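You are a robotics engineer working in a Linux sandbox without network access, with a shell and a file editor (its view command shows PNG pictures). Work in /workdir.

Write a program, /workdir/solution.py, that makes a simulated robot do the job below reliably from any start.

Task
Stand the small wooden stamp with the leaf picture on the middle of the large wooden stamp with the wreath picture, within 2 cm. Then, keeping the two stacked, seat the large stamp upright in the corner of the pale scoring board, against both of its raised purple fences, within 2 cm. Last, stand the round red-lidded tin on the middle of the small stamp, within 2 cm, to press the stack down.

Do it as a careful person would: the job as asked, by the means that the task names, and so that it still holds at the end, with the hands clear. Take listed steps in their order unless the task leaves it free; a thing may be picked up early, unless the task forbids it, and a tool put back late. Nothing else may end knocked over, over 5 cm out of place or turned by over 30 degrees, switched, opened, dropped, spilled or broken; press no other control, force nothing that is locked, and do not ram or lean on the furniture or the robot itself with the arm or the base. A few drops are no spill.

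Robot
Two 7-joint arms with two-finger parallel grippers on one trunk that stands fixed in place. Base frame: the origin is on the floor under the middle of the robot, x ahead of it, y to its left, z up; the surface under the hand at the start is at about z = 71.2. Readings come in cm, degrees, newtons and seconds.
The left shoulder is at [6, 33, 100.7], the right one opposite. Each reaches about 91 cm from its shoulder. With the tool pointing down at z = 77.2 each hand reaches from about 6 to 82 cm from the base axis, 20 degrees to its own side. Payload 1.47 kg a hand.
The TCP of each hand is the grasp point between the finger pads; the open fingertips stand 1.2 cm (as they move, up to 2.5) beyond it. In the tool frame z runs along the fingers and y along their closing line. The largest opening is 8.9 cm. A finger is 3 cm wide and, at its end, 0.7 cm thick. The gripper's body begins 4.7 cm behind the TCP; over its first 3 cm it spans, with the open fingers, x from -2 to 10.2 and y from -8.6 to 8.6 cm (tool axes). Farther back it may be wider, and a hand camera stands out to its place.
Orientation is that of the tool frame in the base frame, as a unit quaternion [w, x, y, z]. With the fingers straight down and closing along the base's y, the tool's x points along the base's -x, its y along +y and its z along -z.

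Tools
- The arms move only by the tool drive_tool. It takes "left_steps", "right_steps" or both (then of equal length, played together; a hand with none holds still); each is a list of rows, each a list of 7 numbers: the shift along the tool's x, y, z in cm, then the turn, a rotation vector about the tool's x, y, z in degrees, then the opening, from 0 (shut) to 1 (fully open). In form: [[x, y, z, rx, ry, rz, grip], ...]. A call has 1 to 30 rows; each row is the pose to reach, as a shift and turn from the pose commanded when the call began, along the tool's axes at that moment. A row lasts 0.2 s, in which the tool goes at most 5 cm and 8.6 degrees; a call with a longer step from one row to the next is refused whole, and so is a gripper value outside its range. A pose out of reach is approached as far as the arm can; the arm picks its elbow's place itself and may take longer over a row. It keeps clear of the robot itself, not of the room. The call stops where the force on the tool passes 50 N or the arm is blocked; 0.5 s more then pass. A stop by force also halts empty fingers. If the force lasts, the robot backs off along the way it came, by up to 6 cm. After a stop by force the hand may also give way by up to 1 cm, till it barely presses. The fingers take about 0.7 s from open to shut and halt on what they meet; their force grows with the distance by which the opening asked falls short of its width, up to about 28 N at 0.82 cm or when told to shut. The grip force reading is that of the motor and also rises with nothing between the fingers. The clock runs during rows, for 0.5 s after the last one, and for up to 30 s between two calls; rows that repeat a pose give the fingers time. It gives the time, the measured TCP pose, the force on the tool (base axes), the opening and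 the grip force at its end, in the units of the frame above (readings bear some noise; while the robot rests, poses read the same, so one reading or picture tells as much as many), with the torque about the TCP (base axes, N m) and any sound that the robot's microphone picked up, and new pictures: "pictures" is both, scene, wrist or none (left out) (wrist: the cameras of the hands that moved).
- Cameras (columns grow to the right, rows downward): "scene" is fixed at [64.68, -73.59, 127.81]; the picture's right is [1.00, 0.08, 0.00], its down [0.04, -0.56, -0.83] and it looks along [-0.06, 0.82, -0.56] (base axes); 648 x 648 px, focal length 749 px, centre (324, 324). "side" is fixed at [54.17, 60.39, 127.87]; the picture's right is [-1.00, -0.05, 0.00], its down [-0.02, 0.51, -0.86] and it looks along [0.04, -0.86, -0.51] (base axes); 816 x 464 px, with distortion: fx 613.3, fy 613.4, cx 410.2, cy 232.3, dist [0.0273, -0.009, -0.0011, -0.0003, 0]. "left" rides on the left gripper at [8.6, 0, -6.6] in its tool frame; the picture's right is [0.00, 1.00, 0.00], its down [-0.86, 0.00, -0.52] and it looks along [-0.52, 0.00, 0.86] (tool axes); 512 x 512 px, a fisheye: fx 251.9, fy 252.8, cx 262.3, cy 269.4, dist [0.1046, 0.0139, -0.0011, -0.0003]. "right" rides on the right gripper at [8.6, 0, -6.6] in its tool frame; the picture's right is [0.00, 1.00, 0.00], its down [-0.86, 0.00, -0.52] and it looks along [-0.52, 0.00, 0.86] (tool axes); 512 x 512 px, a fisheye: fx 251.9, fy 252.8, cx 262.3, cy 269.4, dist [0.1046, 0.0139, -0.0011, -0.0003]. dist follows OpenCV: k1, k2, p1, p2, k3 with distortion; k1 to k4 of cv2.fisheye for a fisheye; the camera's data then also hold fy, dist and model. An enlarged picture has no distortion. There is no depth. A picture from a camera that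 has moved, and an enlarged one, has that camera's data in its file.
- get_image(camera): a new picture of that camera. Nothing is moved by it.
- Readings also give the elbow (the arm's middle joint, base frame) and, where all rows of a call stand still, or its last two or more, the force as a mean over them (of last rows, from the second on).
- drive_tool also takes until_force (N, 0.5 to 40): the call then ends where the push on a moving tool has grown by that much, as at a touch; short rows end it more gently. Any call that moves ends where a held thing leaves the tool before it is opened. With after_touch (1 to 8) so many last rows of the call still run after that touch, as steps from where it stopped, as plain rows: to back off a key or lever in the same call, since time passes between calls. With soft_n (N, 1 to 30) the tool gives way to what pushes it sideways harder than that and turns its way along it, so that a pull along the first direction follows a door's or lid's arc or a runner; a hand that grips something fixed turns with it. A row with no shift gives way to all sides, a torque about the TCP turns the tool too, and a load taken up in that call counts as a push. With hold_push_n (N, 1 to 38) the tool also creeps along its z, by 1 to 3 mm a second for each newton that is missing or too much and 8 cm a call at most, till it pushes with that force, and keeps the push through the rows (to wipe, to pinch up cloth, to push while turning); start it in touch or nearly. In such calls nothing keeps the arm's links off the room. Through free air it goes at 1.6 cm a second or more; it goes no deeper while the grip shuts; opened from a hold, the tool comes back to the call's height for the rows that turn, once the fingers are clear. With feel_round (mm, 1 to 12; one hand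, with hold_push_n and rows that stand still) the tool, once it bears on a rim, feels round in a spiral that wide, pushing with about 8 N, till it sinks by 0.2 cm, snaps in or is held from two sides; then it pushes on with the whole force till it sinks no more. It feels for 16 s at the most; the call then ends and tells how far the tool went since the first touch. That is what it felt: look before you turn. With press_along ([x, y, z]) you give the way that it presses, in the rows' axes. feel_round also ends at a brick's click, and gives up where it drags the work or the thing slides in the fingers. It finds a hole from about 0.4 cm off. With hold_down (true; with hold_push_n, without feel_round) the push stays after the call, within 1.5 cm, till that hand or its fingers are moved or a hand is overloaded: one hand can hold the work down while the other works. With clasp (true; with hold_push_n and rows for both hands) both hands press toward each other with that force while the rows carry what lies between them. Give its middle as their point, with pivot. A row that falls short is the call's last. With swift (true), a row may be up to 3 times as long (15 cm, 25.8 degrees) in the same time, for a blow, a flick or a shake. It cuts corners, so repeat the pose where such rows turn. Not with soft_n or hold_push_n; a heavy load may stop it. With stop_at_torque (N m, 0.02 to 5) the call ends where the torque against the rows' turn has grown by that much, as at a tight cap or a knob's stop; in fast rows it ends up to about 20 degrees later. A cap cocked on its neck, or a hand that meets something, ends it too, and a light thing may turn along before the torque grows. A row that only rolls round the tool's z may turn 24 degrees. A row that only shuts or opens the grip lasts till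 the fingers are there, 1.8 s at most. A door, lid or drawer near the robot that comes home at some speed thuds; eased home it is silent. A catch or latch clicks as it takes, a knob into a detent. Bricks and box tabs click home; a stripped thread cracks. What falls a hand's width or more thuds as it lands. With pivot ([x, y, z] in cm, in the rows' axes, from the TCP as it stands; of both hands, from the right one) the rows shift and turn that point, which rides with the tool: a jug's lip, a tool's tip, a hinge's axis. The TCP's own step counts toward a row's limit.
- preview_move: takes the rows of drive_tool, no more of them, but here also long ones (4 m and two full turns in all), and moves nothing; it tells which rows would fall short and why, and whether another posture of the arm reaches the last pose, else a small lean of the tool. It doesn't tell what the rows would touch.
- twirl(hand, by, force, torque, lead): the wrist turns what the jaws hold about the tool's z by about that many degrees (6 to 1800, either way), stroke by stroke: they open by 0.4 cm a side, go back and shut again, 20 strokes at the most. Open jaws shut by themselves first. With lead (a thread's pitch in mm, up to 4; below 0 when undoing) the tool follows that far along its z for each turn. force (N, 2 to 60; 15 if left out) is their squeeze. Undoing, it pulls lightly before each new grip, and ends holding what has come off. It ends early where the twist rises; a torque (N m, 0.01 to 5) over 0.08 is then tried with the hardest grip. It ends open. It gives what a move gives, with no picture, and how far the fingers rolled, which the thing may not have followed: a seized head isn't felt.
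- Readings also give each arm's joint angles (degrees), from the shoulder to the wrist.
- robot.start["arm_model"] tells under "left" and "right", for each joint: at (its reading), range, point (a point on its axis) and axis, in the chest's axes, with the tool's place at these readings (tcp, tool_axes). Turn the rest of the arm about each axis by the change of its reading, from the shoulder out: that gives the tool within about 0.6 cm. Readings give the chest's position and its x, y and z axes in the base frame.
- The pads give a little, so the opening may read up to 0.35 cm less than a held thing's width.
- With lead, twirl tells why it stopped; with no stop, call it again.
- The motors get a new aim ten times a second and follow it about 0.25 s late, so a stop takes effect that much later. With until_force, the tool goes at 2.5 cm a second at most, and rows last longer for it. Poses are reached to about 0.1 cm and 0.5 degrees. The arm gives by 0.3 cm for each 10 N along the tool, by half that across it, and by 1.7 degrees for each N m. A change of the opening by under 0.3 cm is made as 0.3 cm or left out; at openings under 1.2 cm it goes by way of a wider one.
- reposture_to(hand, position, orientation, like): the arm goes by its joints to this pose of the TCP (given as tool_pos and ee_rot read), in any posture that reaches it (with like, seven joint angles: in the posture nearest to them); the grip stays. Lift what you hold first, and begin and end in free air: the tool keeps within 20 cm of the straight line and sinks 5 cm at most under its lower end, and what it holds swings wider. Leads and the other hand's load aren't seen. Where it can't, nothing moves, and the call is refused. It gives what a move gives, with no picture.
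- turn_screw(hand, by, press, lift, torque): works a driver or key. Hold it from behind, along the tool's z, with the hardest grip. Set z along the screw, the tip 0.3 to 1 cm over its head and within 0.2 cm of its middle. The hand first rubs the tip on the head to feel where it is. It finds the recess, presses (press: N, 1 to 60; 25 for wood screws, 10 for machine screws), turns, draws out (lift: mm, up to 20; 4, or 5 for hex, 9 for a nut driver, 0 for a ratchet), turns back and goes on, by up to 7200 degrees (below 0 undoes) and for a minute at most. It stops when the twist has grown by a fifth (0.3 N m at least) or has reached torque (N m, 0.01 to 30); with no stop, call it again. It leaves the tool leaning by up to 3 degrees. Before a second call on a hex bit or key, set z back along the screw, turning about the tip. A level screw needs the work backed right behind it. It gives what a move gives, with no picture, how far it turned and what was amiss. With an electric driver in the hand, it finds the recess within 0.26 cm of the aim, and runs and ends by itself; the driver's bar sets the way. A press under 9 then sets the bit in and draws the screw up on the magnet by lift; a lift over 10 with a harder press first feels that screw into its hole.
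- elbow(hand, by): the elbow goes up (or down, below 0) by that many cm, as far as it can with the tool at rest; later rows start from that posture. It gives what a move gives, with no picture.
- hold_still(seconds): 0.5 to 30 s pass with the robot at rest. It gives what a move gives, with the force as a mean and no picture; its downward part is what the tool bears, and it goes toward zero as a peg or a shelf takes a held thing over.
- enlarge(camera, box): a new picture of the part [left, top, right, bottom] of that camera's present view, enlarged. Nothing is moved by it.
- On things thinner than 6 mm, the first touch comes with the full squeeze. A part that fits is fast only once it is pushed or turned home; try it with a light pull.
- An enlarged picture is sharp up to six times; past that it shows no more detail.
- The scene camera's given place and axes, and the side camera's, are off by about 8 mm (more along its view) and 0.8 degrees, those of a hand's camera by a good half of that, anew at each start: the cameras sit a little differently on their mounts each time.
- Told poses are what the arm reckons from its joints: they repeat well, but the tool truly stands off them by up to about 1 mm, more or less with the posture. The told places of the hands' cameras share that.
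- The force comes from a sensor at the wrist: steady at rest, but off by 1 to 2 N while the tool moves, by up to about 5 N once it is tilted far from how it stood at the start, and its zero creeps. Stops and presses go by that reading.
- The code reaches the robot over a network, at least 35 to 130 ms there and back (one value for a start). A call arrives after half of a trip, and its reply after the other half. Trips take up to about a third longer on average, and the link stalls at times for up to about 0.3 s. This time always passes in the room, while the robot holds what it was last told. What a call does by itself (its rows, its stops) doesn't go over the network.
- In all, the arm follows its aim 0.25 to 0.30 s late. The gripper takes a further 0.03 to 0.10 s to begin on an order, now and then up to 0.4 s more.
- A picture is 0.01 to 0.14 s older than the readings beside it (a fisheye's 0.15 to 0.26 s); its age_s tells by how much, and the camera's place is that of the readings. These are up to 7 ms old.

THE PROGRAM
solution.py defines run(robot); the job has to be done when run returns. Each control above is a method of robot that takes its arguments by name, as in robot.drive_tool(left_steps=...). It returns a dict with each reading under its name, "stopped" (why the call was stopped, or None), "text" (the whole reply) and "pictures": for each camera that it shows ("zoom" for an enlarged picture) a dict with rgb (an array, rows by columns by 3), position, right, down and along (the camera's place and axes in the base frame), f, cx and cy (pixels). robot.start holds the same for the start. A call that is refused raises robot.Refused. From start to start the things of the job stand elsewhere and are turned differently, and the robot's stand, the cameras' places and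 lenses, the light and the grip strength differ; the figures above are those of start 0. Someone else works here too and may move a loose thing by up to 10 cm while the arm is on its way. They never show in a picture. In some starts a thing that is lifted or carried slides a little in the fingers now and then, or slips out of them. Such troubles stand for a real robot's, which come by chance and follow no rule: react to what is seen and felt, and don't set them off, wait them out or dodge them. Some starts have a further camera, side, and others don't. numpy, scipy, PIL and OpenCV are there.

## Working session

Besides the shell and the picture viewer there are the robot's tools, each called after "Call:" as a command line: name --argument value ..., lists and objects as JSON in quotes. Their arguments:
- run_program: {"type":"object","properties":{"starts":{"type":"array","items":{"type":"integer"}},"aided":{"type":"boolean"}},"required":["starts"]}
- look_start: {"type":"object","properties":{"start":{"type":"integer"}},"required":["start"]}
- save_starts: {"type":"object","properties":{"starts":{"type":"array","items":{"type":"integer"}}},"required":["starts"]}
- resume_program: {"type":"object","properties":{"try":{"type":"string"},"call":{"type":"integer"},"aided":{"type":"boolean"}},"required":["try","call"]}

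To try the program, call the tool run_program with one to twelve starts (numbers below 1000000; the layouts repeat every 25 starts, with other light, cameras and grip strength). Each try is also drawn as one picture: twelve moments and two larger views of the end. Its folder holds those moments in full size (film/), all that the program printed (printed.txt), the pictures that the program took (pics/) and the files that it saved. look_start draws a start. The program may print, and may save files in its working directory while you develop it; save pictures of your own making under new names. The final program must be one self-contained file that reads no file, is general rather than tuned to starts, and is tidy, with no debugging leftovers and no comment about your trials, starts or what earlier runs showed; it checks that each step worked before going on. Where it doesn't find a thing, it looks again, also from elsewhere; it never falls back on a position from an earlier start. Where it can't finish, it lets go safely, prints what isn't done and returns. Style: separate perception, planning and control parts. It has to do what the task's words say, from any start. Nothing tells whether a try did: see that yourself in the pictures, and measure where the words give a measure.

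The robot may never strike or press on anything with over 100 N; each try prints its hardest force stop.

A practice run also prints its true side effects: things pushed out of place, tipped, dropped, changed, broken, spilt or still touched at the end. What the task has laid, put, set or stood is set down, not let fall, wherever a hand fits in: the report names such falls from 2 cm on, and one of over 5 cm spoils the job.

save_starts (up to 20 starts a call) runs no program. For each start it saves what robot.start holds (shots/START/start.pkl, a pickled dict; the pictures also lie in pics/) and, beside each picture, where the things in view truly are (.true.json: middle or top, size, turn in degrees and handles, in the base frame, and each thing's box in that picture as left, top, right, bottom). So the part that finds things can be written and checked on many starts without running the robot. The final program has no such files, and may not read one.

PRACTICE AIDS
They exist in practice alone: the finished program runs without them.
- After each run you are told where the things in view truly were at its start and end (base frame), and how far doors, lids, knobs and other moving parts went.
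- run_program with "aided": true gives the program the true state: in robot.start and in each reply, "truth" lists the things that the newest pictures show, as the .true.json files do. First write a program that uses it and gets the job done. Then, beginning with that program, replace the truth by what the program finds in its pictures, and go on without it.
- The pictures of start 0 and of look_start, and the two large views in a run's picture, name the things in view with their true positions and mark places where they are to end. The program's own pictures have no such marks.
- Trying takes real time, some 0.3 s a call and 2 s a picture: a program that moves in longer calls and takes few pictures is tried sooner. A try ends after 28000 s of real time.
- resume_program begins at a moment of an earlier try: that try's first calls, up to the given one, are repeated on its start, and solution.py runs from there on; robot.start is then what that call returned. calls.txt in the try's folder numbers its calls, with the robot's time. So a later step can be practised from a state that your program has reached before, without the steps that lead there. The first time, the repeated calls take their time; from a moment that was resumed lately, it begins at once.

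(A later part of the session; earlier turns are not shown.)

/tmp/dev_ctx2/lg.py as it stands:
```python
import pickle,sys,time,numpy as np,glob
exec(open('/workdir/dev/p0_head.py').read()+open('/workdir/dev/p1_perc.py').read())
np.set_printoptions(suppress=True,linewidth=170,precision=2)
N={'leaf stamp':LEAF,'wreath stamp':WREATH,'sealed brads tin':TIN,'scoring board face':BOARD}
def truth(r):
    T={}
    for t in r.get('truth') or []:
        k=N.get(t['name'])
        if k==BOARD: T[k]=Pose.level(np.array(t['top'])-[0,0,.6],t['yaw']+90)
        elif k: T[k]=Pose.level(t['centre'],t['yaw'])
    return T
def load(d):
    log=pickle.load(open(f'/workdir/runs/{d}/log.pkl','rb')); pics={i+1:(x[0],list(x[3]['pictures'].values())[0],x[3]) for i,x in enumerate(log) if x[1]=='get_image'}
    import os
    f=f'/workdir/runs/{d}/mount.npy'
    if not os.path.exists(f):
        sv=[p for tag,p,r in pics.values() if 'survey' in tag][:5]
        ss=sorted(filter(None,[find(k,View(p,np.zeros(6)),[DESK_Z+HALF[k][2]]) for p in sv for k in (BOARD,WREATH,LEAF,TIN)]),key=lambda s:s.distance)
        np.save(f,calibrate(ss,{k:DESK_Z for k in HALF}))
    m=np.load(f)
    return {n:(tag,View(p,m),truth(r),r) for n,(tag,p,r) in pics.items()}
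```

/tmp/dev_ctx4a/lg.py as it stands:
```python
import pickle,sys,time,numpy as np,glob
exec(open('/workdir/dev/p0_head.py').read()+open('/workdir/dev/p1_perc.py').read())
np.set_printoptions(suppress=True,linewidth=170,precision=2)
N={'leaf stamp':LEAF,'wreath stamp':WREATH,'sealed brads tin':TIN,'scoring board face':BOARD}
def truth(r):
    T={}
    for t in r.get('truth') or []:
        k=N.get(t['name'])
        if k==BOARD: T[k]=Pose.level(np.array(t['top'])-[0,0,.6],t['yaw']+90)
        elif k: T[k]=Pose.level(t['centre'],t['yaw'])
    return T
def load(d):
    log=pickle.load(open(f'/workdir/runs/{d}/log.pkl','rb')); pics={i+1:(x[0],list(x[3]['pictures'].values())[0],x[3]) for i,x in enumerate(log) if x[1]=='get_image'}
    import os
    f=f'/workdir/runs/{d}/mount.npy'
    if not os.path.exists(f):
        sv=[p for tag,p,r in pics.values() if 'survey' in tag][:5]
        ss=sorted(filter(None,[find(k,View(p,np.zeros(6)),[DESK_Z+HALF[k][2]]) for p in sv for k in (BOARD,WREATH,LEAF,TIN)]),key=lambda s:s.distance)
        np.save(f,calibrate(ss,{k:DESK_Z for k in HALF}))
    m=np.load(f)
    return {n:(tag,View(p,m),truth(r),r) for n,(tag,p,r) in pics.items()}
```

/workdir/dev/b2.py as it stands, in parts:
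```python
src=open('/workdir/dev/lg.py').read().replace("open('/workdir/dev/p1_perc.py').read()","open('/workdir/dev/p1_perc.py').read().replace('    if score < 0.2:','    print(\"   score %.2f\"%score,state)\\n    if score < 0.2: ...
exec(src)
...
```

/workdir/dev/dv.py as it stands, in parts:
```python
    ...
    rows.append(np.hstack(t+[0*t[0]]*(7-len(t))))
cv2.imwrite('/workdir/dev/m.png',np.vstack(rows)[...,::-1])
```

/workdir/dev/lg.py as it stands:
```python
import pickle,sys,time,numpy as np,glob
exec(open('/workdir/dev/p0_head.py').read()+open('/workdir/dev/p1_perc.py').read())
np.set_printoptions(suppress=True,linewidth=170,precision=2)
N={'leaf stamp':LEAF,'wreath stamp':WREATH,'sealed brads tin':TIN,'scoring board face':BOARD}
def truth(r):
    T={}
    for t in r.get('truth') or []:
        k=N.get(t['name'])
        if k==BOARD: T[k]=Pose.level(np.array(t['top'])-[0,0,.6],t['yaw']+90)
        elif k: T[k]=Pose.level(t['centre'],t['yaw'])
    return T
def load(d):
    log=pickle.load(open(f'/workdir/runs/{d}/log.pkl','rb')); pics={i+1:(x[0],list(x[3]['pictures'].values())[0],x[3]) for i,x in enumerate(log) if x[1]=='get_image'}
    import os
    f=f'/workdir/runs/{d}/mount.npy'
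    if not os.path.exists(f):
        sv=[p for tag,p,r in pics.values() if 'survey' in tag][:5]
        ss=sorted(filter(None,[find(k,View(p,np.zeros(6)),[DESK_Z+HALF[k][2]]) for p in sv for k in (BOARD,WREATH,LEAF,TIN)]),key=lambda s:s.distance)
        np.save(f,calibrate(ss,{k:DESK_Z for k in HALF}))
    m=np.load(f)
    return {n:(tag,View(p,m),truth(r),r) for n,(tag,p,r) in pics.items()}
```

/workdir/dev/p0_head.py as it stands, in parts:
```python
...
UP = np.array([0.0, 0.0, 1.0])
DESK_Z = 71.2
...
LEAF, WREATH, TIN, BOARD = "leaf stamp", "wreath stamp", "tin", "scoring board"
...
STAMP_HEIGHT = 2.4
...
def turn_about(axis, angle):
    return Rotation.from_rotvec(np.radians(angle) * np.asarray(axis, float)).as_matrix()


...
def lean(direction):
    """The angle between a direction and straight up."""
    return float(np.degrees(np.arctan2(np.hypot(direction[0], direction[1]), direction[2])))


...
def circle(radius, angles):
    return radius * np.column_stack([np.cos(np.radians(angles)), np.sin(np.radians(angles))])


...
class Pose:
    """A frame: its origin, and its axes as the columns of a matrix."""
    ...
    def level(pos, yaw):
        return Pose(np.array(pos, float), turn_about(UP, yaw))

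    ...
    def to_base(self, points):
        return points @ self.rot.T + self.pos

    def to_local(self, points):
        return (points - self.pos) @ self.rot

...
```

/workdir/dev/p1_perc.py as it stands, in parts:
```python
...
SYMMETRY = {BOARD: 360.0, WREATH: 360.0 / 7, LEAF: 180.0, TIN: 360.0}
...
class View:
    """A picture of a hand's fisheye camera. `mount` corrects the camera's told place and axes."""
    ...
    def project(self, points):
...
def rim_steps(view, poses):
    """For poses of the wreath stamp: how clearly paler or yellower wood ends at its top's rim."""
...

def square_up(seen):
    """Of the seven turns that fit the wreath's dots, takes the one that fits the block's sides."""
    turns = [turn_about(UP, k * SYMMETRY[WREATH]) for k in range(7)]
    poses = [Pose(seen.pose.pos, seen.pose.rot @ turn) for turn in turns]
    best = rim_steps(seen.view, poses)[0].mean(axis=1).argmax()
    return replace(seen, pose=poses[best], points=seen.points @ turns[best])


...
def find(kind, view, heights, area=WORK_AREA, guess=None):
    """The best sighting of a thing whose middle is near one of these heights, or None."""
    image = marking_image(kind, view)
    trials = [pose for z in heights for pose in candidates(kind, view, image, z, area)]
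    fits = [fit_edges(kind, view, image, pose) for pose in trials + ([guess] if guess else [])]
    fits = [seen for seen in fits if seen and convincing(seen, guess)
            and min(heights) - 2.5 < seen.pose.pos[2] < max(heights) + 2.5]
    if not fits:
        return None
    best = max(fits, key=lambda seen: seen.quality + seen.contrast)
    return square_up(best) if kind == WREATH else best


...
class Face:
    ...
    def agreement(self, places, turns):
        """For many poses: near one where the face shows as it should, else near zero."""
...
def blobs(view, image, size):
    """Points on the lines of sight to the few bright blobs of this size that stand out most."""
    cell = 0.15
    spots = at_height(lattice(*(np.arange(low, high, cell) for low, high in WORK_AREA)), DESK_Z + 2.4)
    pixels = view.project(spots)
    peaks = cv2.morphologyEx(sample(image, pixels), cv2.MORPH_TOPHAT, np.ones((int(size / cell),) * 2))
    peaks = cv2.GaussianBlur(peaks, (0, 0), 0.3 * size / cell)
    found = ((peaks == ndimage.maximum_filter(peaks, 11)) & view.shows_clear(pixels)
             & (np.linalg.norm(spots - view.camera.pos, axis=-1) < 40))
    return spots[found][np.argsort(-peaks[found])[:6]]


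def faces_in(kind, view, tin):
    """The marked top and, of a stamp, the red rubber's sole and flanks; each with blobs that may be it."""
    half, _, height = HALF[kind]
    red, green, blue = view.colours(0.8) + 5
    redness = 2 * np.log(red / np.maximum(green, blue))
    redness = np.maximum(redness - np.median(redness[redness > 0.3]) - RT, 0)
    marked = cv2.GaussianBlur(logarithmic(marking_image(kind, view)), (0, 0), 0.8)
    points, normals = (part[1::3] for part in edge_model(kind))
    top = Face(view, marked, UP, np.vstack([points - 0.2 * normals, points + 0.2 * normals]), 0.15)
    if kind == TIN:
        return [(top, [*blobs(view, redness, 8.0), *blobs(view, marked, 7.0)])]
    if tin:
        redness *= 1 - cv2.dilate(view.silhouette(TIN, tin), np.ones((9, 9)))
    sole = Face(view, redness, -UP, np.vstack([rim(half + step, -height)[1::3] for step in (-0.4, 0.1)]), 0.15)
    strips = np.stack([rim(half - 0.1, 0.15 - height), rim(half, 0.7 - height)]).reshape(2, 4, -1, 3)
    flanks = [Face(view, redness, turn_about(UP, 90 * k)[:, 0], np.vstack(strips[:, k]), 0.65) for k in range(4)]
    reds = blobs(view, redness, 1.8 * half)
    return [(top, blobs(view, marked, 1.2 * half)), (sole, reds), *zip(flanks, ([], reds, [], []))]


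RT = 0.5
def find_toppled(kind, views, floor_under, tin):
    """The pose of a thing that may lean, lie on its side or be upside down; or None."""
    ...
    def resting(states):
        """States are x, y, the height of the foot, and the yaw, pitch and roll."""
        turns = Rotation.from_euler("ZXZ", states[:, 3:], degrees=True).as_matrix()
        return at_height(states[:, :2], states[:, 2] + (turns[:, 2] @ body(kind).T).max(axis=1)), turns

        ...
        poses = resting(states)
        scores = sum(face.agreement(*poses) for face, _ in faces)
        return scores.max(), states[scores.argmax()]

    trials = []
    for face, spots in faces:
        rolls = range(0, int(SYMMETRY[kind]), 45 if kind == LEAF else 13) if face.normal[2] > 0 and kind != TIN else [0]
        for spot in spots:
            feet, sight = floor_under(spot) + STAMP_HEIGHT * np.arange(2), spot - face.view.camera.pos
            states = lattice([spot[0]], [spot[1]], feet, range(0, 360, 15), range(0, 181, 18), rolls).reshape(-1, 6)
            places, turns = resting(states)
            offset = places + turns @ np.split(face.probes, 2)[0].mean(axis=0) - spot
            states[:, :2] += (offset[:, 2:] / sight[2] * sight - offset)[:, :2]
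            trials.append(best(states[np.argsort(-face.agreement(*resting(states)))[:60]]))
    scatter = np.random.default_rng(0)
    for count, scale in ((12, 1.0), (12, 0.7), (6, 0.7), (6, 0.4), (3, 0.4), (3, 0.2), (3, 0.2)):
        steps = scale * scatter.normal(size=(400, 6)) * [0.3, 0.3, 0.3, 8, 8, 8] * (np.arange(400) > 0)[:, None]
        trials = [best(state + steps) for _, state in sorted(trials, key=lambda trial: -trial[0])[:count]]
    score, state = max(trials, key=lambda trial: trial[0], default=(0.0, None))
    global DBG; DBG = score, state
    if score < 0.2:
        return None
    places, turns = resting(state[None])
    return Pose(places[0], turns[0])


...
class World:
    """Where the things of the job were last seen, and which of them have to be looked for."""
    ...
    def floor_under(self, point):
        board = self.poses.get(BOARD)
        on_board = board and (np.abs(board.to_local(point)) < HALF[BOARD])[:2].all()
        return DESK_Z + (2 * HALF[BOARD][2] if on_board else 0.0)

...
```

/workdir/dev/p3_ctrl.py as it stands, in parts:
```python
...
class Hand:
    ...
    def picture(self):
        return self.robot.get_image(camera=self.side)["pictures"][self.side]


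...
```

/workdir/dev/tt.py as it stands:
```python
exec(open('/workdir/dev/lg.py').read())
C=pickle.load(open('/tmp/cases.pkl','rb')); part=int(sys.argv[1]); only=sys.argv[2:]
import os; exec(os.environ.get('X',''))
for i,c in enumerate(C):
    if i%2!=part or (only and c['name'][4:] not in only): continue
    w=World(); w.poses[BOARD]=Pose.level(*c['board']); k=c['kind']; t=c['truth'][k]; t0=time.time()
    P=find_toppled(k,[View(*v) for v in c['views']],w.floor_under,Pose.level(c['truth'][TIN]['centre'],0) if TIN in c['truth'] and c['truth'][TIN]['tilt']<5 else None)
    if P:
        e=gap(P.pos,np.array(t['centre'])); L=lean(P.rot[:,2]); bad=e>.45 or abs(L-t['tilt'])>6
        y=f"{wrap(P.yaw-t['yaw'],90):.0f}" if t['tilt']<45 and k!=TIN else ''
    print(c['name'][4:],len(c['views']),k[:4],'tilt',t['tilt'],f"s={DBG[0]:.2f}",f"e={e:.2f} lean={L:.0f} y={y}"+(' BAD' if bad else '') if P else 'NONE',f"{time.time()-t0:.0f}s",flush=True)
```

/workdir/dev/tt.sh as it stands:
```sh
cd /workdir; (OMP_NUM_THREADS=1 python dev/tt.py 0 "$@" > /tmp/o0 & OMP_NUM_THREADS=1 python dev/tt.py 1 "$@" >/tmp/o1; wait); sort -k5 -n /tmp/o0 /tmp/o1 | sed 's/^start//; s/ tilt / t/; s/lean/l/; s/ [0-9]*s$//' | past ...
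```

```bash
cd /workdir; cat > dev/t4.py <<'E'
exec(open('/workdir/dev/lg.py').read())
C={c['name'][9:]:c for c in pickle.load(open('/tmp/cases.pkl','rb'))}; rows=[]
for n in sys.argv[1:]:
    c=C[n]; w=World(); w.poses[BOARD]=Pose.level(*c['board']); k=c['kind']; V=[View(*v) for v in c['views']]
    P=find_toppled(k,V,w.floor_under,None); P=Pose(P.pos,P.rot); t=[]; out=[]
    for v in V:
        F=[f for f,_ in faces_in(k,v,None)]; q=v.project(P.pos).astype(int); Z=3
        crop=lambda a:cv2.resize(cv2.copyMakeBorder(a,300,300,300,300,0)[q[1]+270:q[1]+330,q[0]+270:q[0]+330],None,fx=Z,fy=Z,interpolation=cv2.INTER_CUBIC)
        im=crop(v.picture['rgb']); r=crop(np.repeat(np.clip(F[1].image*160,0,255).astype(np.uint8)[...,None],3,2))
        for i,f in enumerate(F):
            s=v.camera.pos-P.pos; fa=P.rot@f.normal@s/np.linalg.norm(s)
            if fa>f.least_facing:
                wt=min(1,2*(fa-f.least_facing)); out.append(f"{'TSffff'[i]}{fa:.2f}:{(f.agreement(P.pos[None],P.rot[None])[0]/wt)**(1/6):.2f}")
                px=v.project(P.to_base(f.probes))
                for j,p in enumerate(px): cv2.circle(r if i else im,tuple(((p-q+30.5)*Z).astype(int)),1,(0,255,0) if j<len(px)/2 else (255,0,255),-1)
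        t.append(np.vstack([im,r])); out.append('|')
    print(n,*out); rows.append(np.hstack(t))
cv2.imwrite('/workdir/dev/m.png',np.vstack(rows)[...,::-1])
E
python dev/t4.py 33:76 41:159
```

```text
33:76 f1.00:0.98 | S0.35:0.00 f0.79:0.00 | f0.71:0.00 f0.70:0.00 | S0.53:0.00 f0.85:0.00 | S0.75:0.00 | f0.89:0.00 | S0.24:0.00 f0.82:0.00 |
41:159 T0.25:0.00 f0.96:0.96 | S0.55:0.09 f0.78:0.81 | S0.24:0.00 f0.77:0.00 | f0.96:0.95 | S0.24:0.19 f0.89:0.96 | f0.87:0.00 | f0.98:0.97 |
```

View /workdir/dev/m.png

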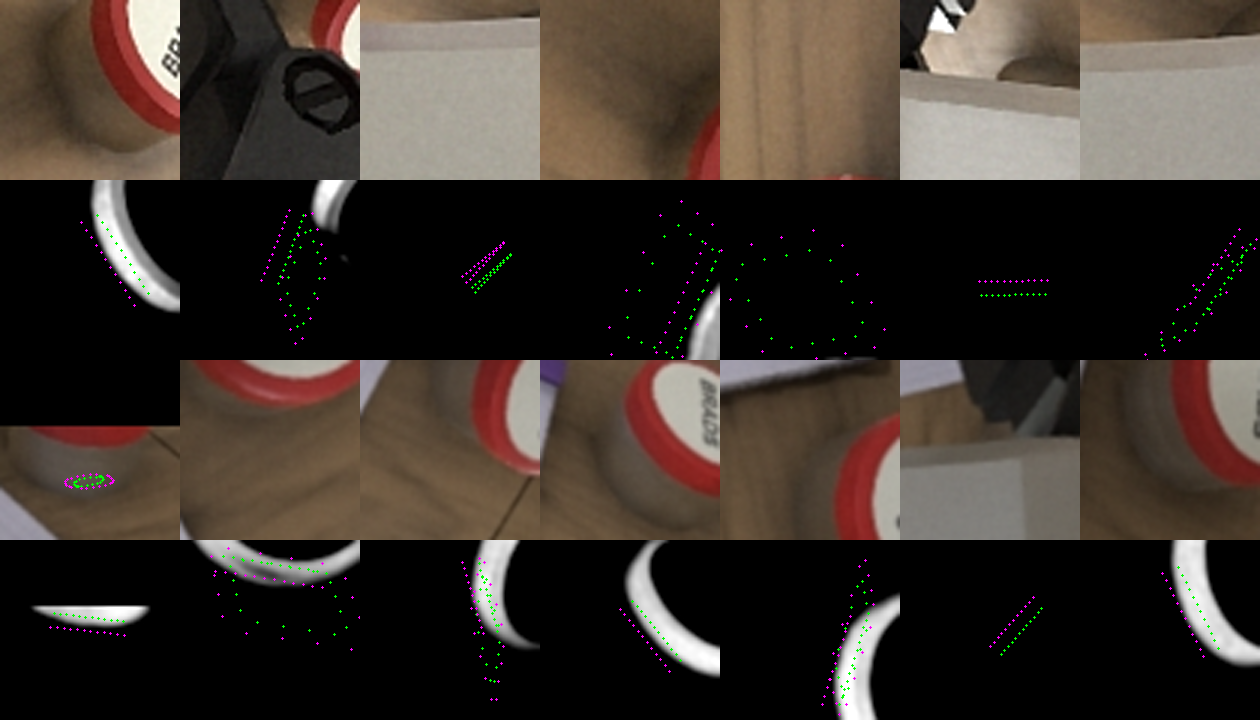

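```bash
cd /workdir; sed -i "s/P=find_toppled(k,V,w.floor_under,None)/tin=Pose.level(c['truth'][TIN]['centre'],0); P=find_toppled(k,V,w.floor_under,tin)/; s/faces_in(k,v,None)/faces_in(k,v,tin)/" dev/t4.py; python dev/t4.py 33:76 41:159
```

```text
33:76 T0.17:0.00 f0.86:0.00 | S0.57:0.81 f0.73:0.00 | S0.69:0.77 f0.72:0.00 | T0.41:0.11 f0.91:0.00 | f0.81:0.00 | S0.47:0.74 f0.77:0.00 | S0.30:0.51 f0.95:0.00 |
41:159 T0.39:0.86 f0.91:0.00 | S0.68:0.76 f0.70:0.00 | S0.43:0.71 f0.70:0.03 | f0.92:0.00 | S0.50:0.77 f0.79:0.00 | f0.78:0.01 | S0.28:0.55 f0.94:0.00 |
```

View /workdir/dev/m.png

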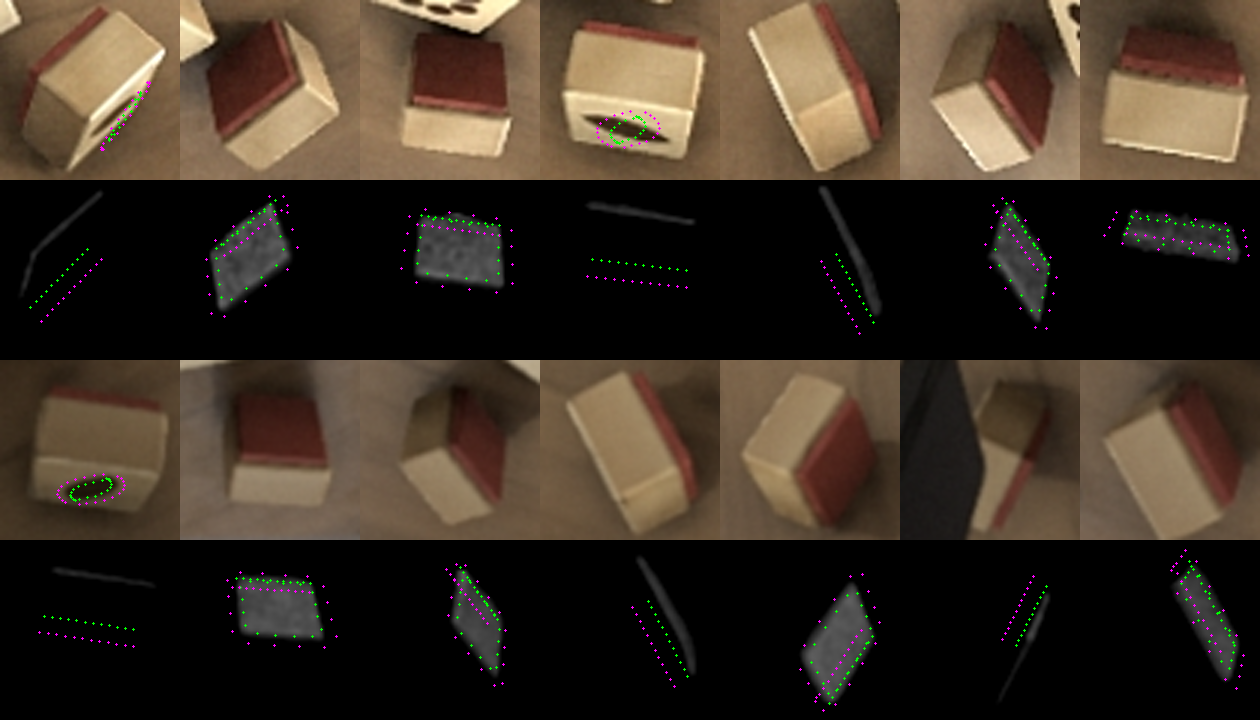

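```bash
cd /workdir/dev; python - <<'E'
def sub(f,a,b):
    s=open(f).read(); assert s.count(a)==1,(f,a,s.count(a)); open(f,'w').write(s.replace(a,b))
f='p1_perc.py'
sub(f,"turn_about(UP, 90 * k)[:, 0], np.vstack(strips[:, k])","turn_about(UP, 90 * k)[0], np.vstack(strips[:, k])")
sub(f,"([], reds, [], [])","([], [], [], reds)")
sub(f,"RT = 0.5","RT = 0.35")
sub(f,"    redness = 2 * np.log(red / np.maximum(green, blue))\n    redness = np.maximum(redness - np.median(redness[redness > 0.3]) - RT, 0)","    redness = 2 * np.log(red / np.maximum(green, blue))\n    redness = 2 * np.maximum(redness - np.median(redness[redness > 0.3]) - RT, 0)")
E
sh tt.sh
```

```text
25:510 7 leaf t0 s=4.68 e=0.11 l=2 y=-1	25:652 7 leaf t0 s=4.56 e=0.13 l=1 y=-0
31:199 7 wrea t0 s=3.89 e=0.11 l=2 y=23	31:77 7 leaf t0 s=4.61 e=0.10 l=1 y=-2
33:158 7 leaf t0 s=4.07 e=0.17 l=1 y=-1	38:203 7 wrea t0 s=3.39 e=0.06 l=2 y=12
38:72 7 leaf t0 s=3.89 e=0.12 l=2 y=-0	41:57 7 leaf t0 s=4.66 e=0.21 l=1 y=-2
41:96 7 leaf t0 s=4.17 e=0.18 l=2 y=-2	25:255 7 leaf t22 s=4.46 e=0.10 l=22 y=-2
25:691 7 leaf t22 s=3.72 e=0.29 l=14 y=-3 BAD	25:766 7 leaf t22 s=3.88 e=0.29 l=17 y=-0
25:318 7 leaf t23 s=2.72 e=0.39 l=22 y=1	25:339 7 wrea t23 s=0.61 e=27.10 l=39 y=29 BAD
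25:378 7 leaf t23 s=3.60 e=0.23 l=22 y=-2	25:450 7 leaf t23 s=3.12 e=0.27 l=18 y=-1
41:200 7 wrea t23 s=2.32 e=0.10 l=24 y=-13	25:114 7 wrea t26 s=0.65 e=26.96 l=39 y=28 BAD
28:345 7 wrea t29 s=2.78 e=0.15 l=30 y=-36	31:160 7 wrea t30 s=0.86 e=20.78 l=61 y=-17 BAD
33:114 7 wrea t32 s=2.10 e=0.29 l=31 y=-13	33:234 7 tin t33 s=2.00 e=0.15 l=33 y=
33:249 5 tin t33 s=1.28 e=0.24 l=33 y=	33:273 7 tin t33 s=1.83 e=0.08 l=33 y=
33:288 5 tin t33 s=1.37 e=0.30 l=35 y=	33:312 7 tin t33 s=1.75 e=0.27 l=32 y=
25:155 7 leaf t90 s=1.17 e=0.63 l=77 y= BAD	25:170 5 leaf t90 s=1.14 e=0.14 l=92 y=
25:194 7 leaf t90 s=2.38 e=0.22 l=89 y=	25:554 7 leaf t90 s=1.31 e=0.74 l=67 y= BAD
25:73 7 leaf t90 s=1.70 e=0.58 l=89 y= BAD	28:102 7 leaf t90 s=1.57 e=0.53 l=77 y= BAD
28:219 7 leaf t90 s=2.24 e=0.22 l=92 y=	28:59 7 leaf t90 s=1.54 e=16.66 l=50 y= BAD
28:74 5 leaf t90 s=0.89 e=12.79 l=124 y= BAD	31:122 7 leaf t90 s=1.79 e=0.15 l=90 y=
33:76 7 leaf t90 s=2.11 e=0.06 l=90 y=	38:165 7 leaf t90 s=1.74 e=0.05 l=88 y=
41:159 7 leaf t90 s=2.31 e=0.19 l=89 y=	28:178 7 leaf t180 s=3.18 e=0.36 l=173 y= BAD
```

```bash
cd /workdir/dev; python - <<'E'
def sub(f,a,b):
    s=open(f).read(); assert s.count(a)==1,(f,a,s.count(a)); open(f,'w').write(s.replace(a,b))
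f='p1_perc.py'
sub(f,"    redness = 2 * np.log(red / np.maximum(green, blue))\n    redness = 2 * np.maximum(redness - np.median(redness[redness > 0.3]) - RT, 0)","    redness = np.log(red / np.maximum(green, blue) / np.maximum(green / blue, 1))\n    redness = 3 * np.maximum(redness - np.median(redness) - RT, 0)")
sub(f,"RT = 0.35","RT = 0.15")
sub(f,"range(0, 181, 18), rolls","[0, 18, 36, 90, 180], rolls")
sub(f,'''    for count, scale in ((12, 1.0), (12, 0.7), (6, 0.7), (6, 0.4), (3, 0.4), (3, 0.2), (3, 0.2)):
        steps = scale * scatter.normal(size=(400, 6)) * [0.3, 0.3, 0.3, 8, 8, 8] * (np.arange(400) > 0)[:, None]
''','''    for count, shift, tip in ((20, 1.5, 0), (12, 0.7, 0), (8, 0.6, 1), (6, 0.6, 1), (4, 0.4, 1), (3, 0.3, 1), (3, 0.2, 1)):
        steps = shift * scatter.normal(size=(400, 6)) * [0.3, 0.3, 0.3 * tip, 8, 10 * tip, 10 * tip] * (np.arange(400) > 0)[:, None]
''')
E
sh tt.sh
```

```text
25:510 7 leaf t0 s=4.67 e=0.14 l=1 y=-1	25:652 7 leaf t0 s=4.54 e=0.13 l=1 y=-1
31:199 7 wrea t0 s=3.84 e=0.13 l=2 y=25	31:77 7 leaf t0 s=4.59 e=0.07 l=2 y=-3
33:158 7 leaf t0 s=4.08 e=0.22 l=2 y=-2	38:203 7 wrea t0 s=3.43 e=0.08 l=1 y=11
38:72 7 leaf t0 s=3.86 e=0.10 l=1 y=-0	41:57 7 leaf t0 s=4.67 e=0.21 l=1 y=-2
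41:96 7 leaf t0 s=4.17 e=0.19 l=2 y=-1	25:255 7 leaf t22 s=4.49 e=0.15 l=22 y=-2
25:691 7 leaf t22 s=3.67 e=0.17 l=15 y=1 BAD	25:766 7 leaf t22 s=3.91 e=0.36 l=15 y=-1 BAD
25:318 7 leaf t23 s=3.90 e=0.19 l=21 y=-3	25:339 7 wrea t23 s=0.28 e=16.64 l=36 y=0 BAD
25:378 7 leaf t23 s=3.49 e=0.13 l=20 y=-2	25:450 7 leaf t23 s=3.11 e=0.26 l=19 y=-1
41:200 7 wrea t23 s=2.28 e=0.07 l=22 y=-14	25:114 7 wrea t26 s=0.46 e=14.41 l=97 y=-0 BAD
28:345 7 wrea t29 s=3.20 e=0.16 l=28 y=10	31:160 7 wrea t30 s=0.92 e=0.58 l=16 y=20 BAD
33:114 7 wrea t32 s=2.26 e=0.28 l=32 y=-13	33:234 7 tin t33 s=1.98 e=0.10 l=33 y=
33:249 5 tin t33 s=1.29 e=0.24 l=34 y=	33:273 7 tin t33 s=1.83 e=0.11 l=33 y=
33:288 5 tin t33 s=1.35 e=0.27 l=35 y=	33:312 7 tin t33 s=1.74 e=0.16 l=33 y=
25:155 7 leaf t90 s=1.12 e=0.58 l=78 y= BAD	25:170 5 leaf t90 s=1.06 e=0.15 l=93 y=
25:194 7 leaf t90 s=2.17 e=0.25 l=89 y=	25:554 7 leaf t90 s=1.44 e=0.26 l=91 y=
25:73 7 leaf t90 s=1.63 e=0.55 l=89 y= BAD	28:102 7 leaf t90 s=1.56 e=0.45 l=82 y= BAD
28:219 7 leaf t90 s=2.09 e=0.19 l=92 y=	28:59 7 leaf t90 s=1.44 e=0.38 l=80 y= BAD
28:74 5 leaf t90 s=0.69 e=2.33 l=86 y= BAD	31:122 7 leaf t90 s=1.58 e=0.12 l=91 y=
33:76 7 leaf t90 s=1.81 e=0.22 l=91 y=	38:165 7 leaf t90 s=1.76 e=0.07 l=86 y=
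41:159 7 leaf t90 s=2.25 e=0.19 l=91 y=	28:178 7 leaf t180 s=3.20 e=0.27 l=180 y=
```

```bash
cd /workdir/dev; python - <<'E'
def sub(f,a,b):
    s=open(f).read(); assert s.count(a)==1,(f,a,s.count(a)); open(f,'w').write(s.replace(a,b))
f='p1_perc.py'
sub(f,"0.3 * size / cell","0.4 * size / cell")
sub(f,"blobs(view, redness, 8.0), *blobs(view, marked, 7.0)","blobs(view, redness, 6.5), *blobs(view, marked, 6.5)")
sub(f,"feet, sight = floor_under(spot) + STAMP_HEIGHT * np.arange(2), spot - face.view.camera.pos","feet, sight = sorted({DESK_Z, floor_under(spot), floor_under(spot) + STAMP_HEIGHT}), spot - face.view.camera.pos")
sub(f,'''    if score < 0.2:
        return None
    places, turns = resting(state[None])
    return Pose(places[0], turns[0])
''','''    if score < 0.55:
        return None
    pose = Pose(*(part[0] for part in resting(state[None])))
    if kind == WREATH:
        pose = square_up(pose, views)
    return min((pose, pose @ Pose.level([0, 0, 0], 90)), key=lambda pose: abs(pose.rot[2, 0]))
''')
sub(f,'''def square_up(seen):
    """Of the seven turns that fit the wreath's dots, takes the one that fits the block's sides."""
    turns = [turn_about(UP, k * SYMMETRY[WREATH]) for k in range(7)]
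    poses = [Pose(seen.pose.pos, seen.pose.rot @ turn) for turn in turns]
    best = rim_steps(seen.view, poses)[0].mean(axis=1).argmax()
    return replace(seen, pose=poses[best], points=seen.points @ turns[best])
''','''def square_up(pose, views):
    """Of the seven turns that fit the wreath's dots, takes the one that fits the block's sides."""
    poses = [pose @ Pose.level([0, 0, 0], k * SYMMETRY[WREATH]) for k in range(7)]
    return poses[np.argmax(sum(rim_steps(view, poses)[0].mean(axis=1) for view in views
                               if lean(pose.to_local(view.camera.pos)) < 65))]
''')
sub(f,'''    return square_up(best) if kind == WREATH else best
''','''    pose = square_up(best.pose, [view]) if kind == WREATH else best.pose
    return replace(best, pose=pose, points=pose.to_local(best.pose.to_base(best.points)))
''')
E
sh tt.sh
```

```text
25:510 7 leaf t0 s=4.66 e=0.14 l=2 y=-0	25:652 7 leaf t0 s=4.54 e=0.12 l=1 y=-1
31:199 7 wrea t0 s=3.81 e=0.10 l=1 y=-3	31:77 7 leaf t0 s=4.62 e=0.08 l=1 y=-2
33:158 7 leaf t0 s=4.07 e=0.21 l=1 y=-2	38:203 7 wrea t0 s=3.34 e=0.08 l=0 y=-2
38:72 7 leaf t0 s=3.87 e=0.07 l=1 y=-0	41:57 7 leaf t0 s=4.67 e=0.21 l=1 y=-2
41:96 7 leaf t0 s=4.18 e=0.18 l=3 y=-0	25:255 7 leaf t22 s=4.49 e=0.15 l=22 y=-2
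25:691 7 leaf t22 s=3.67 e=0.17 l=15 y=1 BAD	25:766 7 leaf t22 s=3.91 e=0.36 l=15 y=-1 BAD
25:318 7 leaf t23 s=3.98 e=0.16 l=20 y=-2	25:339 7 wrea t23 s=0.54 NONE
25:378 7 leaf t23 s=3.49 e=0.13 l=21 y=-2	25:450 7 leaf t23 s=3.11 e=0.26 l=19 y=-1
41:200 7 wrea t23 s=2.41 e=0.13 l=24 y=-2	25:114 7 wrea t26 s=1.64 e=0.28 l=24 y=-3
28:345 7 wrea t29 s=3.22 e=0.15 l=29 y=-3	31:160 7 wrea t30 s=3.05 e=0.08 l=31 y=-6
33:114 7 wrea t32 s=2.26 e=0.26 l=32 y=-0	33:234 7 tin t33 s=0.78 e=0.75 l=33 y= BAD
33:249 5 tin t33 s=1.27 e=0.25 l=35 y=	33:273 7 tin t33 s=1.82 e=0.12 l=33 y=
33:288 5 tin t33 s=1.35 e=0.31 l=34 y=	33:312 7 tin t33 s=1.74 e=0.15 l=33 y=
25:155 7 leaf t90 s=1.12 e=0.58 l=78 y= BAD	25:170 5 leaf t90 s=1.06 e=0.15 l=93 y=
25:194 7 leaf t90 s=2.12 e=0.20 l=90 y=	25:554 7 leaf t90 s=1.44 e=0.26 l=91 y=
25:73 7 leaf t90 s=1.63 e=0.55 l=89 y= BAD	28:102 7 leaf t90 s=1.59 e=0.53 l=79 y= BAD
28:219 7 leaf t90 s=2.09 e=0.19 l=92 y=	28:59 7 leaf t90 s=1.43 e=0.40 l=80 y= BAD
28:74 5 leaf t90 s=0.70 e=2.21 l=91 y= BAD	31:122 7 leaf t90 s=1.58 e=0.12 l=91 y=
33:76 7 leaf t90 s=1.85 e=0.15 l=90 y=	38:165 7 leaf t90 s=1.76 e=0.07 l=86 y=
41:159 7 leaf t90 s=2.28 e=0.17 l=90 y=	28:178 7 leaf t180 s=3.20 e=0.27 l=180 y=
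```

```bash
cd /workdir/dev; wc -l p*.py hook.py drop.py build.sh; cat build.sh hook.py drop.py; cat p0_head.py
```

```text
  150 p0_head.py
  512 p1_perc.py
  306 p2_plan.py
  381 p3_ctrl.py
   57 hook.py
   21 drop.py
    5 build.sh
 1432 total
#!/bin/sh
cd /workdir/dev
cat p0_head.py p1_perc.py p2_plan.py p3_ctrl.py > clean.py
if [ "$1" = clean ]; then cp clean.py ../solution.py; else cat clean.py hook.py $2 > ../solution.py; fi
python -c "exec(open('/workdir/solution.py').read())" && wc -l clean.py


# ---- development hook ----
import pickle as _pk, traceback as _tb, sys as _sys
_run = run
_NAMES={'leaf stamp':LEAF,'wreath stamp':WREATH,'sealed brads tin':TIN,'scoring board face':BOARD}
def _truth(r):
    T={}
    for t in r.get('truth') or []:
        k=_NAMES.get(t['name'])
        if k==BOARD: T[k]=(np.array(t['top'])-[0,0,.6],t['yaw']+90,0)
        elif k: T[k]=(np.array(t['centre']),t['yaw'],t.get('tilt',0))
    return T
class _Spy:
    def __init__(s,robot): s.r=robot; s.start=robot.start; s.Refused=robot.Refused; s.log=[]; s.out=open('trace.txt','w'); s.last=robot.start; s.n=0
    def __getattr__(s,name):
        def call(**kw):
            st=[f.name for f in _tb.extract_stack()[:-1]]; st=st[max(i for i,n in enumerate(st) if n=='run')+1:]
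            tag='>'.join(n for n in st if n not in('work','_drive','picture','do_step'))
            try: r=getattr(s.r,name)(**kw)
            except s.Refused as e:
                print('REFUSED',tag,e); raise
            s.n+=1; s.last=r; s.last_move=r if 'right_tool_pos' in r and name!='preview_move' else getattr(s,'last_move',None); s.log.append((tag,name,kw,r))
            side='left' if ('left_steps' in kw or kw.get('hand')=='left' or kw.get('camera')=='left') else 'right'
            if name=='preview_move': print(f"{s.n} preview {r['text'][:60]}",file=s.out) if 'every row' not in r['text'] else None
            elif name!='get_image': print(f"{s.n} {tag} t={r['t']} {side[0]} p={r[side+'_tool_pos']} o={r[side+'_opening']} g={r[side+'_finger_force']} F={r[side+'_force']} q={[round(x) for x in r[side+'_joint angles']]} el={[round(x) for x in r[side+'_elbow']]} {(r['stopped'] or '')[:90]}",file=s.out,flush=True)
            return r
        return call
def run(robot):
    spy=_Spy(robot); up=World.update
    def update(self,view,carried=()):
        seen=up(self,view,carried)
        r=[x[3] for x in spy.log if x[1]=='get_image' and view.picture in [] or x[1]=='get_image' and any(p is view.picture for p in x[3]['pictures'].values())][-1]
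        T=_truth(r); o=[]
        for k in HALF:
            if k in seen or k in carried:
                e=self.poses[k].pos-T[k][0] if k in T else None
                o.append(f"{k[:4]}{'' if k in seen else '?'} {np.round(self.poses[k].pos,1).tolist()}"+(f" e={np.round(e,1).tolist()} y={0 if k==TIN else wrap(self.poses[k].yaw-T[k][1],90):.0f}"+(f" tilt{T[k][2]}" if T[k][2]>2 else '')+(' BAD' if np.abs(e).max()>.6 else '') if e is not None else ''))
        print(f"   look {spy.n} {spy.log[-1][0]}: "+' | '.join(o),file=spy.out,flush=True); return seen
    World.update=update
    saved={n:globals()[n] for n in('plan_step','plan_aside','find_toppled','find_covered_wreath')}
    def planner(f):
        def plan(world,kind,side,tried):
            g,a,b=f(world,kind,side,tried); print(f"   PLAN {kind.split()[0]} {g.side} {g.tilt}>{g.last_tilt} h {a.yaw:.0f}>{b.yaw:.0f} to {np.round(b.pos,1).tolist()}",file=spy.out); return g,a,b
        return plan
    def ft(kind,views,floor):
        P=saved['find_toppled'](kind,views,floor);  T=_truth(spy.last).get(kind)
        print(f"   TOPPLED {spy.n} {len(views)} {kind} {P and (np.round(P.pos,1).tolist(),round(P.yaw),round(lean(P.rot[:,2])))} truth {T}",file=spy.out); return P
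    def fc(view,leaf):
        w,s=saved['find_covered_wreath'](view,leaf); print(f"   COVERED {s:.2f}",file=spy.out); return w,s
    globals().update(plan_step=planner(saved['plan_step']),plan_aside=planner(saved['plan_aside']),find_toppled=ft,find_covered_wreath=fc)
    try:
        if 'prelude' in globals(): prelude(spy); spy.start=spy.last_move
        _run(spy)
    finally:
        World.update=up; globals().update(saved)
        _pk.dump(spy.log,open('log.pkl','wb')); spy.out.close()

# ---- development: injected drops ----
_bog=Job.bring_over_goal; _plan=[]
def prelude(spy):
    rng=np.random.default_rng(int(spy.start['pictures']['right']['rgb'].sum())%100003+_SALT)
    _plan[:]=[rng]+[(LEAF,WREATH,TIN,WREATH)[i] for i in rng.permutation(4)[:_NDROP]]
    spy.last_move=spy.start
def _dropping(self):
    rng=_plan[0]; kind=self.grip.kind; w=self.world
    if kind not in _plan[1:]: return _bog(self)
    _plan.remove(kind)
    goal=goal_of(w,kind); cost,tool=self.grip.easiest(goal,Relief(w,kind)); here=w.poses[kind].pos
    a=bearing(here-goal.pos)+rng.uniform(-50,50); B=w.poses[BOARD]; yaw=rng.uniform(-25,25)*(rng.random()<.5)
    if kind==WREATH: p=B.to_base(np.array([-7-rng.uniform(-.3,2.3),rng.uniform(-3,8),1.8]))
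    else: p=goal.pos+turn_about(UP,a)@[rng.uniform(2.2,3.8) if kind==LEAF else rng.uniform(2,5),0,0]
    tool=Pose(tool.pos+p-goal.pos,turn_about(UP,yaw)@tool.rot)
    self.carry(tool); print('INJECT',kind,np.round(p-goal.pos,1).tolist())
    self.hand.set_opening(self.grip.width+.7)
    raise Setback('injected drop')
Job.bring_over_goal=_dropping
_SALT=0; _NDROP=2
"""Stack two stamps, seat the stack in the scoring board's corner and weigh it down with the tin.

Lengths are in cm and angles in degrees; places are in the robot's base frame.
"""

from contextlib import contextmanager, suppress
from dataclasses import dataclass, replace
from functools import lru_cache
from itertools import cycle, product

import cv2
import numpy as np
from scipy import ndimage
from scipy.optimize import least_squares
from scipy.spatial.transform import Rotation

UP = np.array([0.0, 0.0, 1.0])
DESK_Z = 71.2
WORK_AREA = ((39.0, 100.0), (-56.0, 40.0))

LEAF, WREATH, TIN, BOARD = "leaf stamp", "wreath stamp", "tin", "scoring board"

# Half sizes about each thing's middle. The board's x points to its long fence, its y to the short.
HALF = {
    BOARD: np.array([7.0, 9.5, 0.6]),
    WREATH: np.array([2.3, 2.3, 1.2]),
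    LEAF: np.array([1.8, 1.8, 1.2]),
    TIN: np.array([3.1, 3.1, 1.85]),
}
STAMP_HEIGHT = 2.4
FENCE_HEIGHT = 0.5
FENCE_CORNER = np.array([5.6, 7.9])
STILL = 0.7             # a thing that shifts by more than this between two looks has been moved


class Setback(Exception):
    """A step went wrong in a way that a new look and a new try may mend."""


class FellShort(Setback):
    """The arm did not get to where it was sent."""


class Impasse(Exception):
    """The job can't be finished."""


# --------------------------------------------------------------------------------------------------
# Geometry
# --------------------------------------------------------------------------------------------------

def wrap(angle, period=360.0):
    return (angle + period / 2) % period - period / 2


def turn_about(axis, angle):
    return Rotation.from_rotvec(np.radians(angle) * np.asarray(axis, float)).as_matrix()


def bearing(vector):
    return float(np.degrees(np.arctan2(vector[1], vector[0])))


def lean(direction):
    """The angle between a direction and straight up."""
    return float(np.degrees(np.arctan2(np.hypot(direction[0], direction[1]), direction[2])))


def gap(a, b):
    return float(np.linalg.norm(a - b))


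def gap_xy(a, b):
    return float(np.hypot(a[0] - b[0], a[1] - b[1]))


def circle(radius, angles):
    return radius * np.column_stack([np.cos(np.radians(angles)), np.sin(np.radians(angles))])


def at_height(points, z):
    return np.insert(points, 2, z, axis=-1)


def lattice(*axes):
    return np.stack(np.meshgrid(*axes, indexing="ij"), axis=-1)


@dataclass(frozen=True, eq=False)
class Pose:
    """A frame: its origin, and its axes as the columns of a matrix."""

    pos: np.ndarray
    rot: np.ndarray

    @staticmethod
    def level(pos, yaw):
        return Pose(np.array(pos, float), turn_about(UP, yaw))

    @property
    def yaw(self):
        return bearing(self.rot[:, 0])

    def to_base(self, points):
        return points @ self.rot.T + self.pos

    def to_local(self, points):
        return (points - self.pos) @ self.rot

    def shifted(self, shift):
        return Pose(self.pos + shift, self.rot)

    def at_height(self, z):
        return self.shifted((z - self.pos[2]) * UP)

    def inverse(self):
        return Pose(-self.pos @ self.rot, self.rot.T)

    def __matmul__(self, other):
        return Pose(self.to_base(other.pos), self.rot @ other.rot)

    def turn_to(self, other):
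        """The rotation vector, in this frame's axes, that turns it into the other."""
        return np.degrees(Rotation.from_matrix(self.rot.T @ other.rot).as_rotvec())

    def toward(self, other, share):
        return Pose(self.pos + share * (other.pos - self.pos),
                    self.rot @ turn_about(self.turn_to(other), share))


def footprint(kind):
    if kind == TIN:
        return circle(HALF[TIN][0], np.arange(0, 360, 15))
    return np.array([(1, 1), (-1, 1), (-1, -1), (1, -1)]) * HALF[kind][:2]


@lru_cache
def body(kind):
    """Points along the edges of a thing's top and bottom, in its own frame."""
    corners = footprint(kind)
    edge = np.linspace(corners, np.roll(corners, 1, axis=0), 1 if kind == TIN else 4, endpoint=False)
    return np.vstack([at_height(edge.reshape(-1, 2), sign * HALF[kind][2]) for sign in (-1, 1)])


def fences():
    """The outline of the board's two fences."""
    (x, y, _), (inner_x, inner_y) = HALF[BOARD], FENCE_CORNER
    return np.array([(x, -y), (x, y), (-x, y), (-x, inner_y), (inner_x, inner_y), (inner_x, -y)])
```

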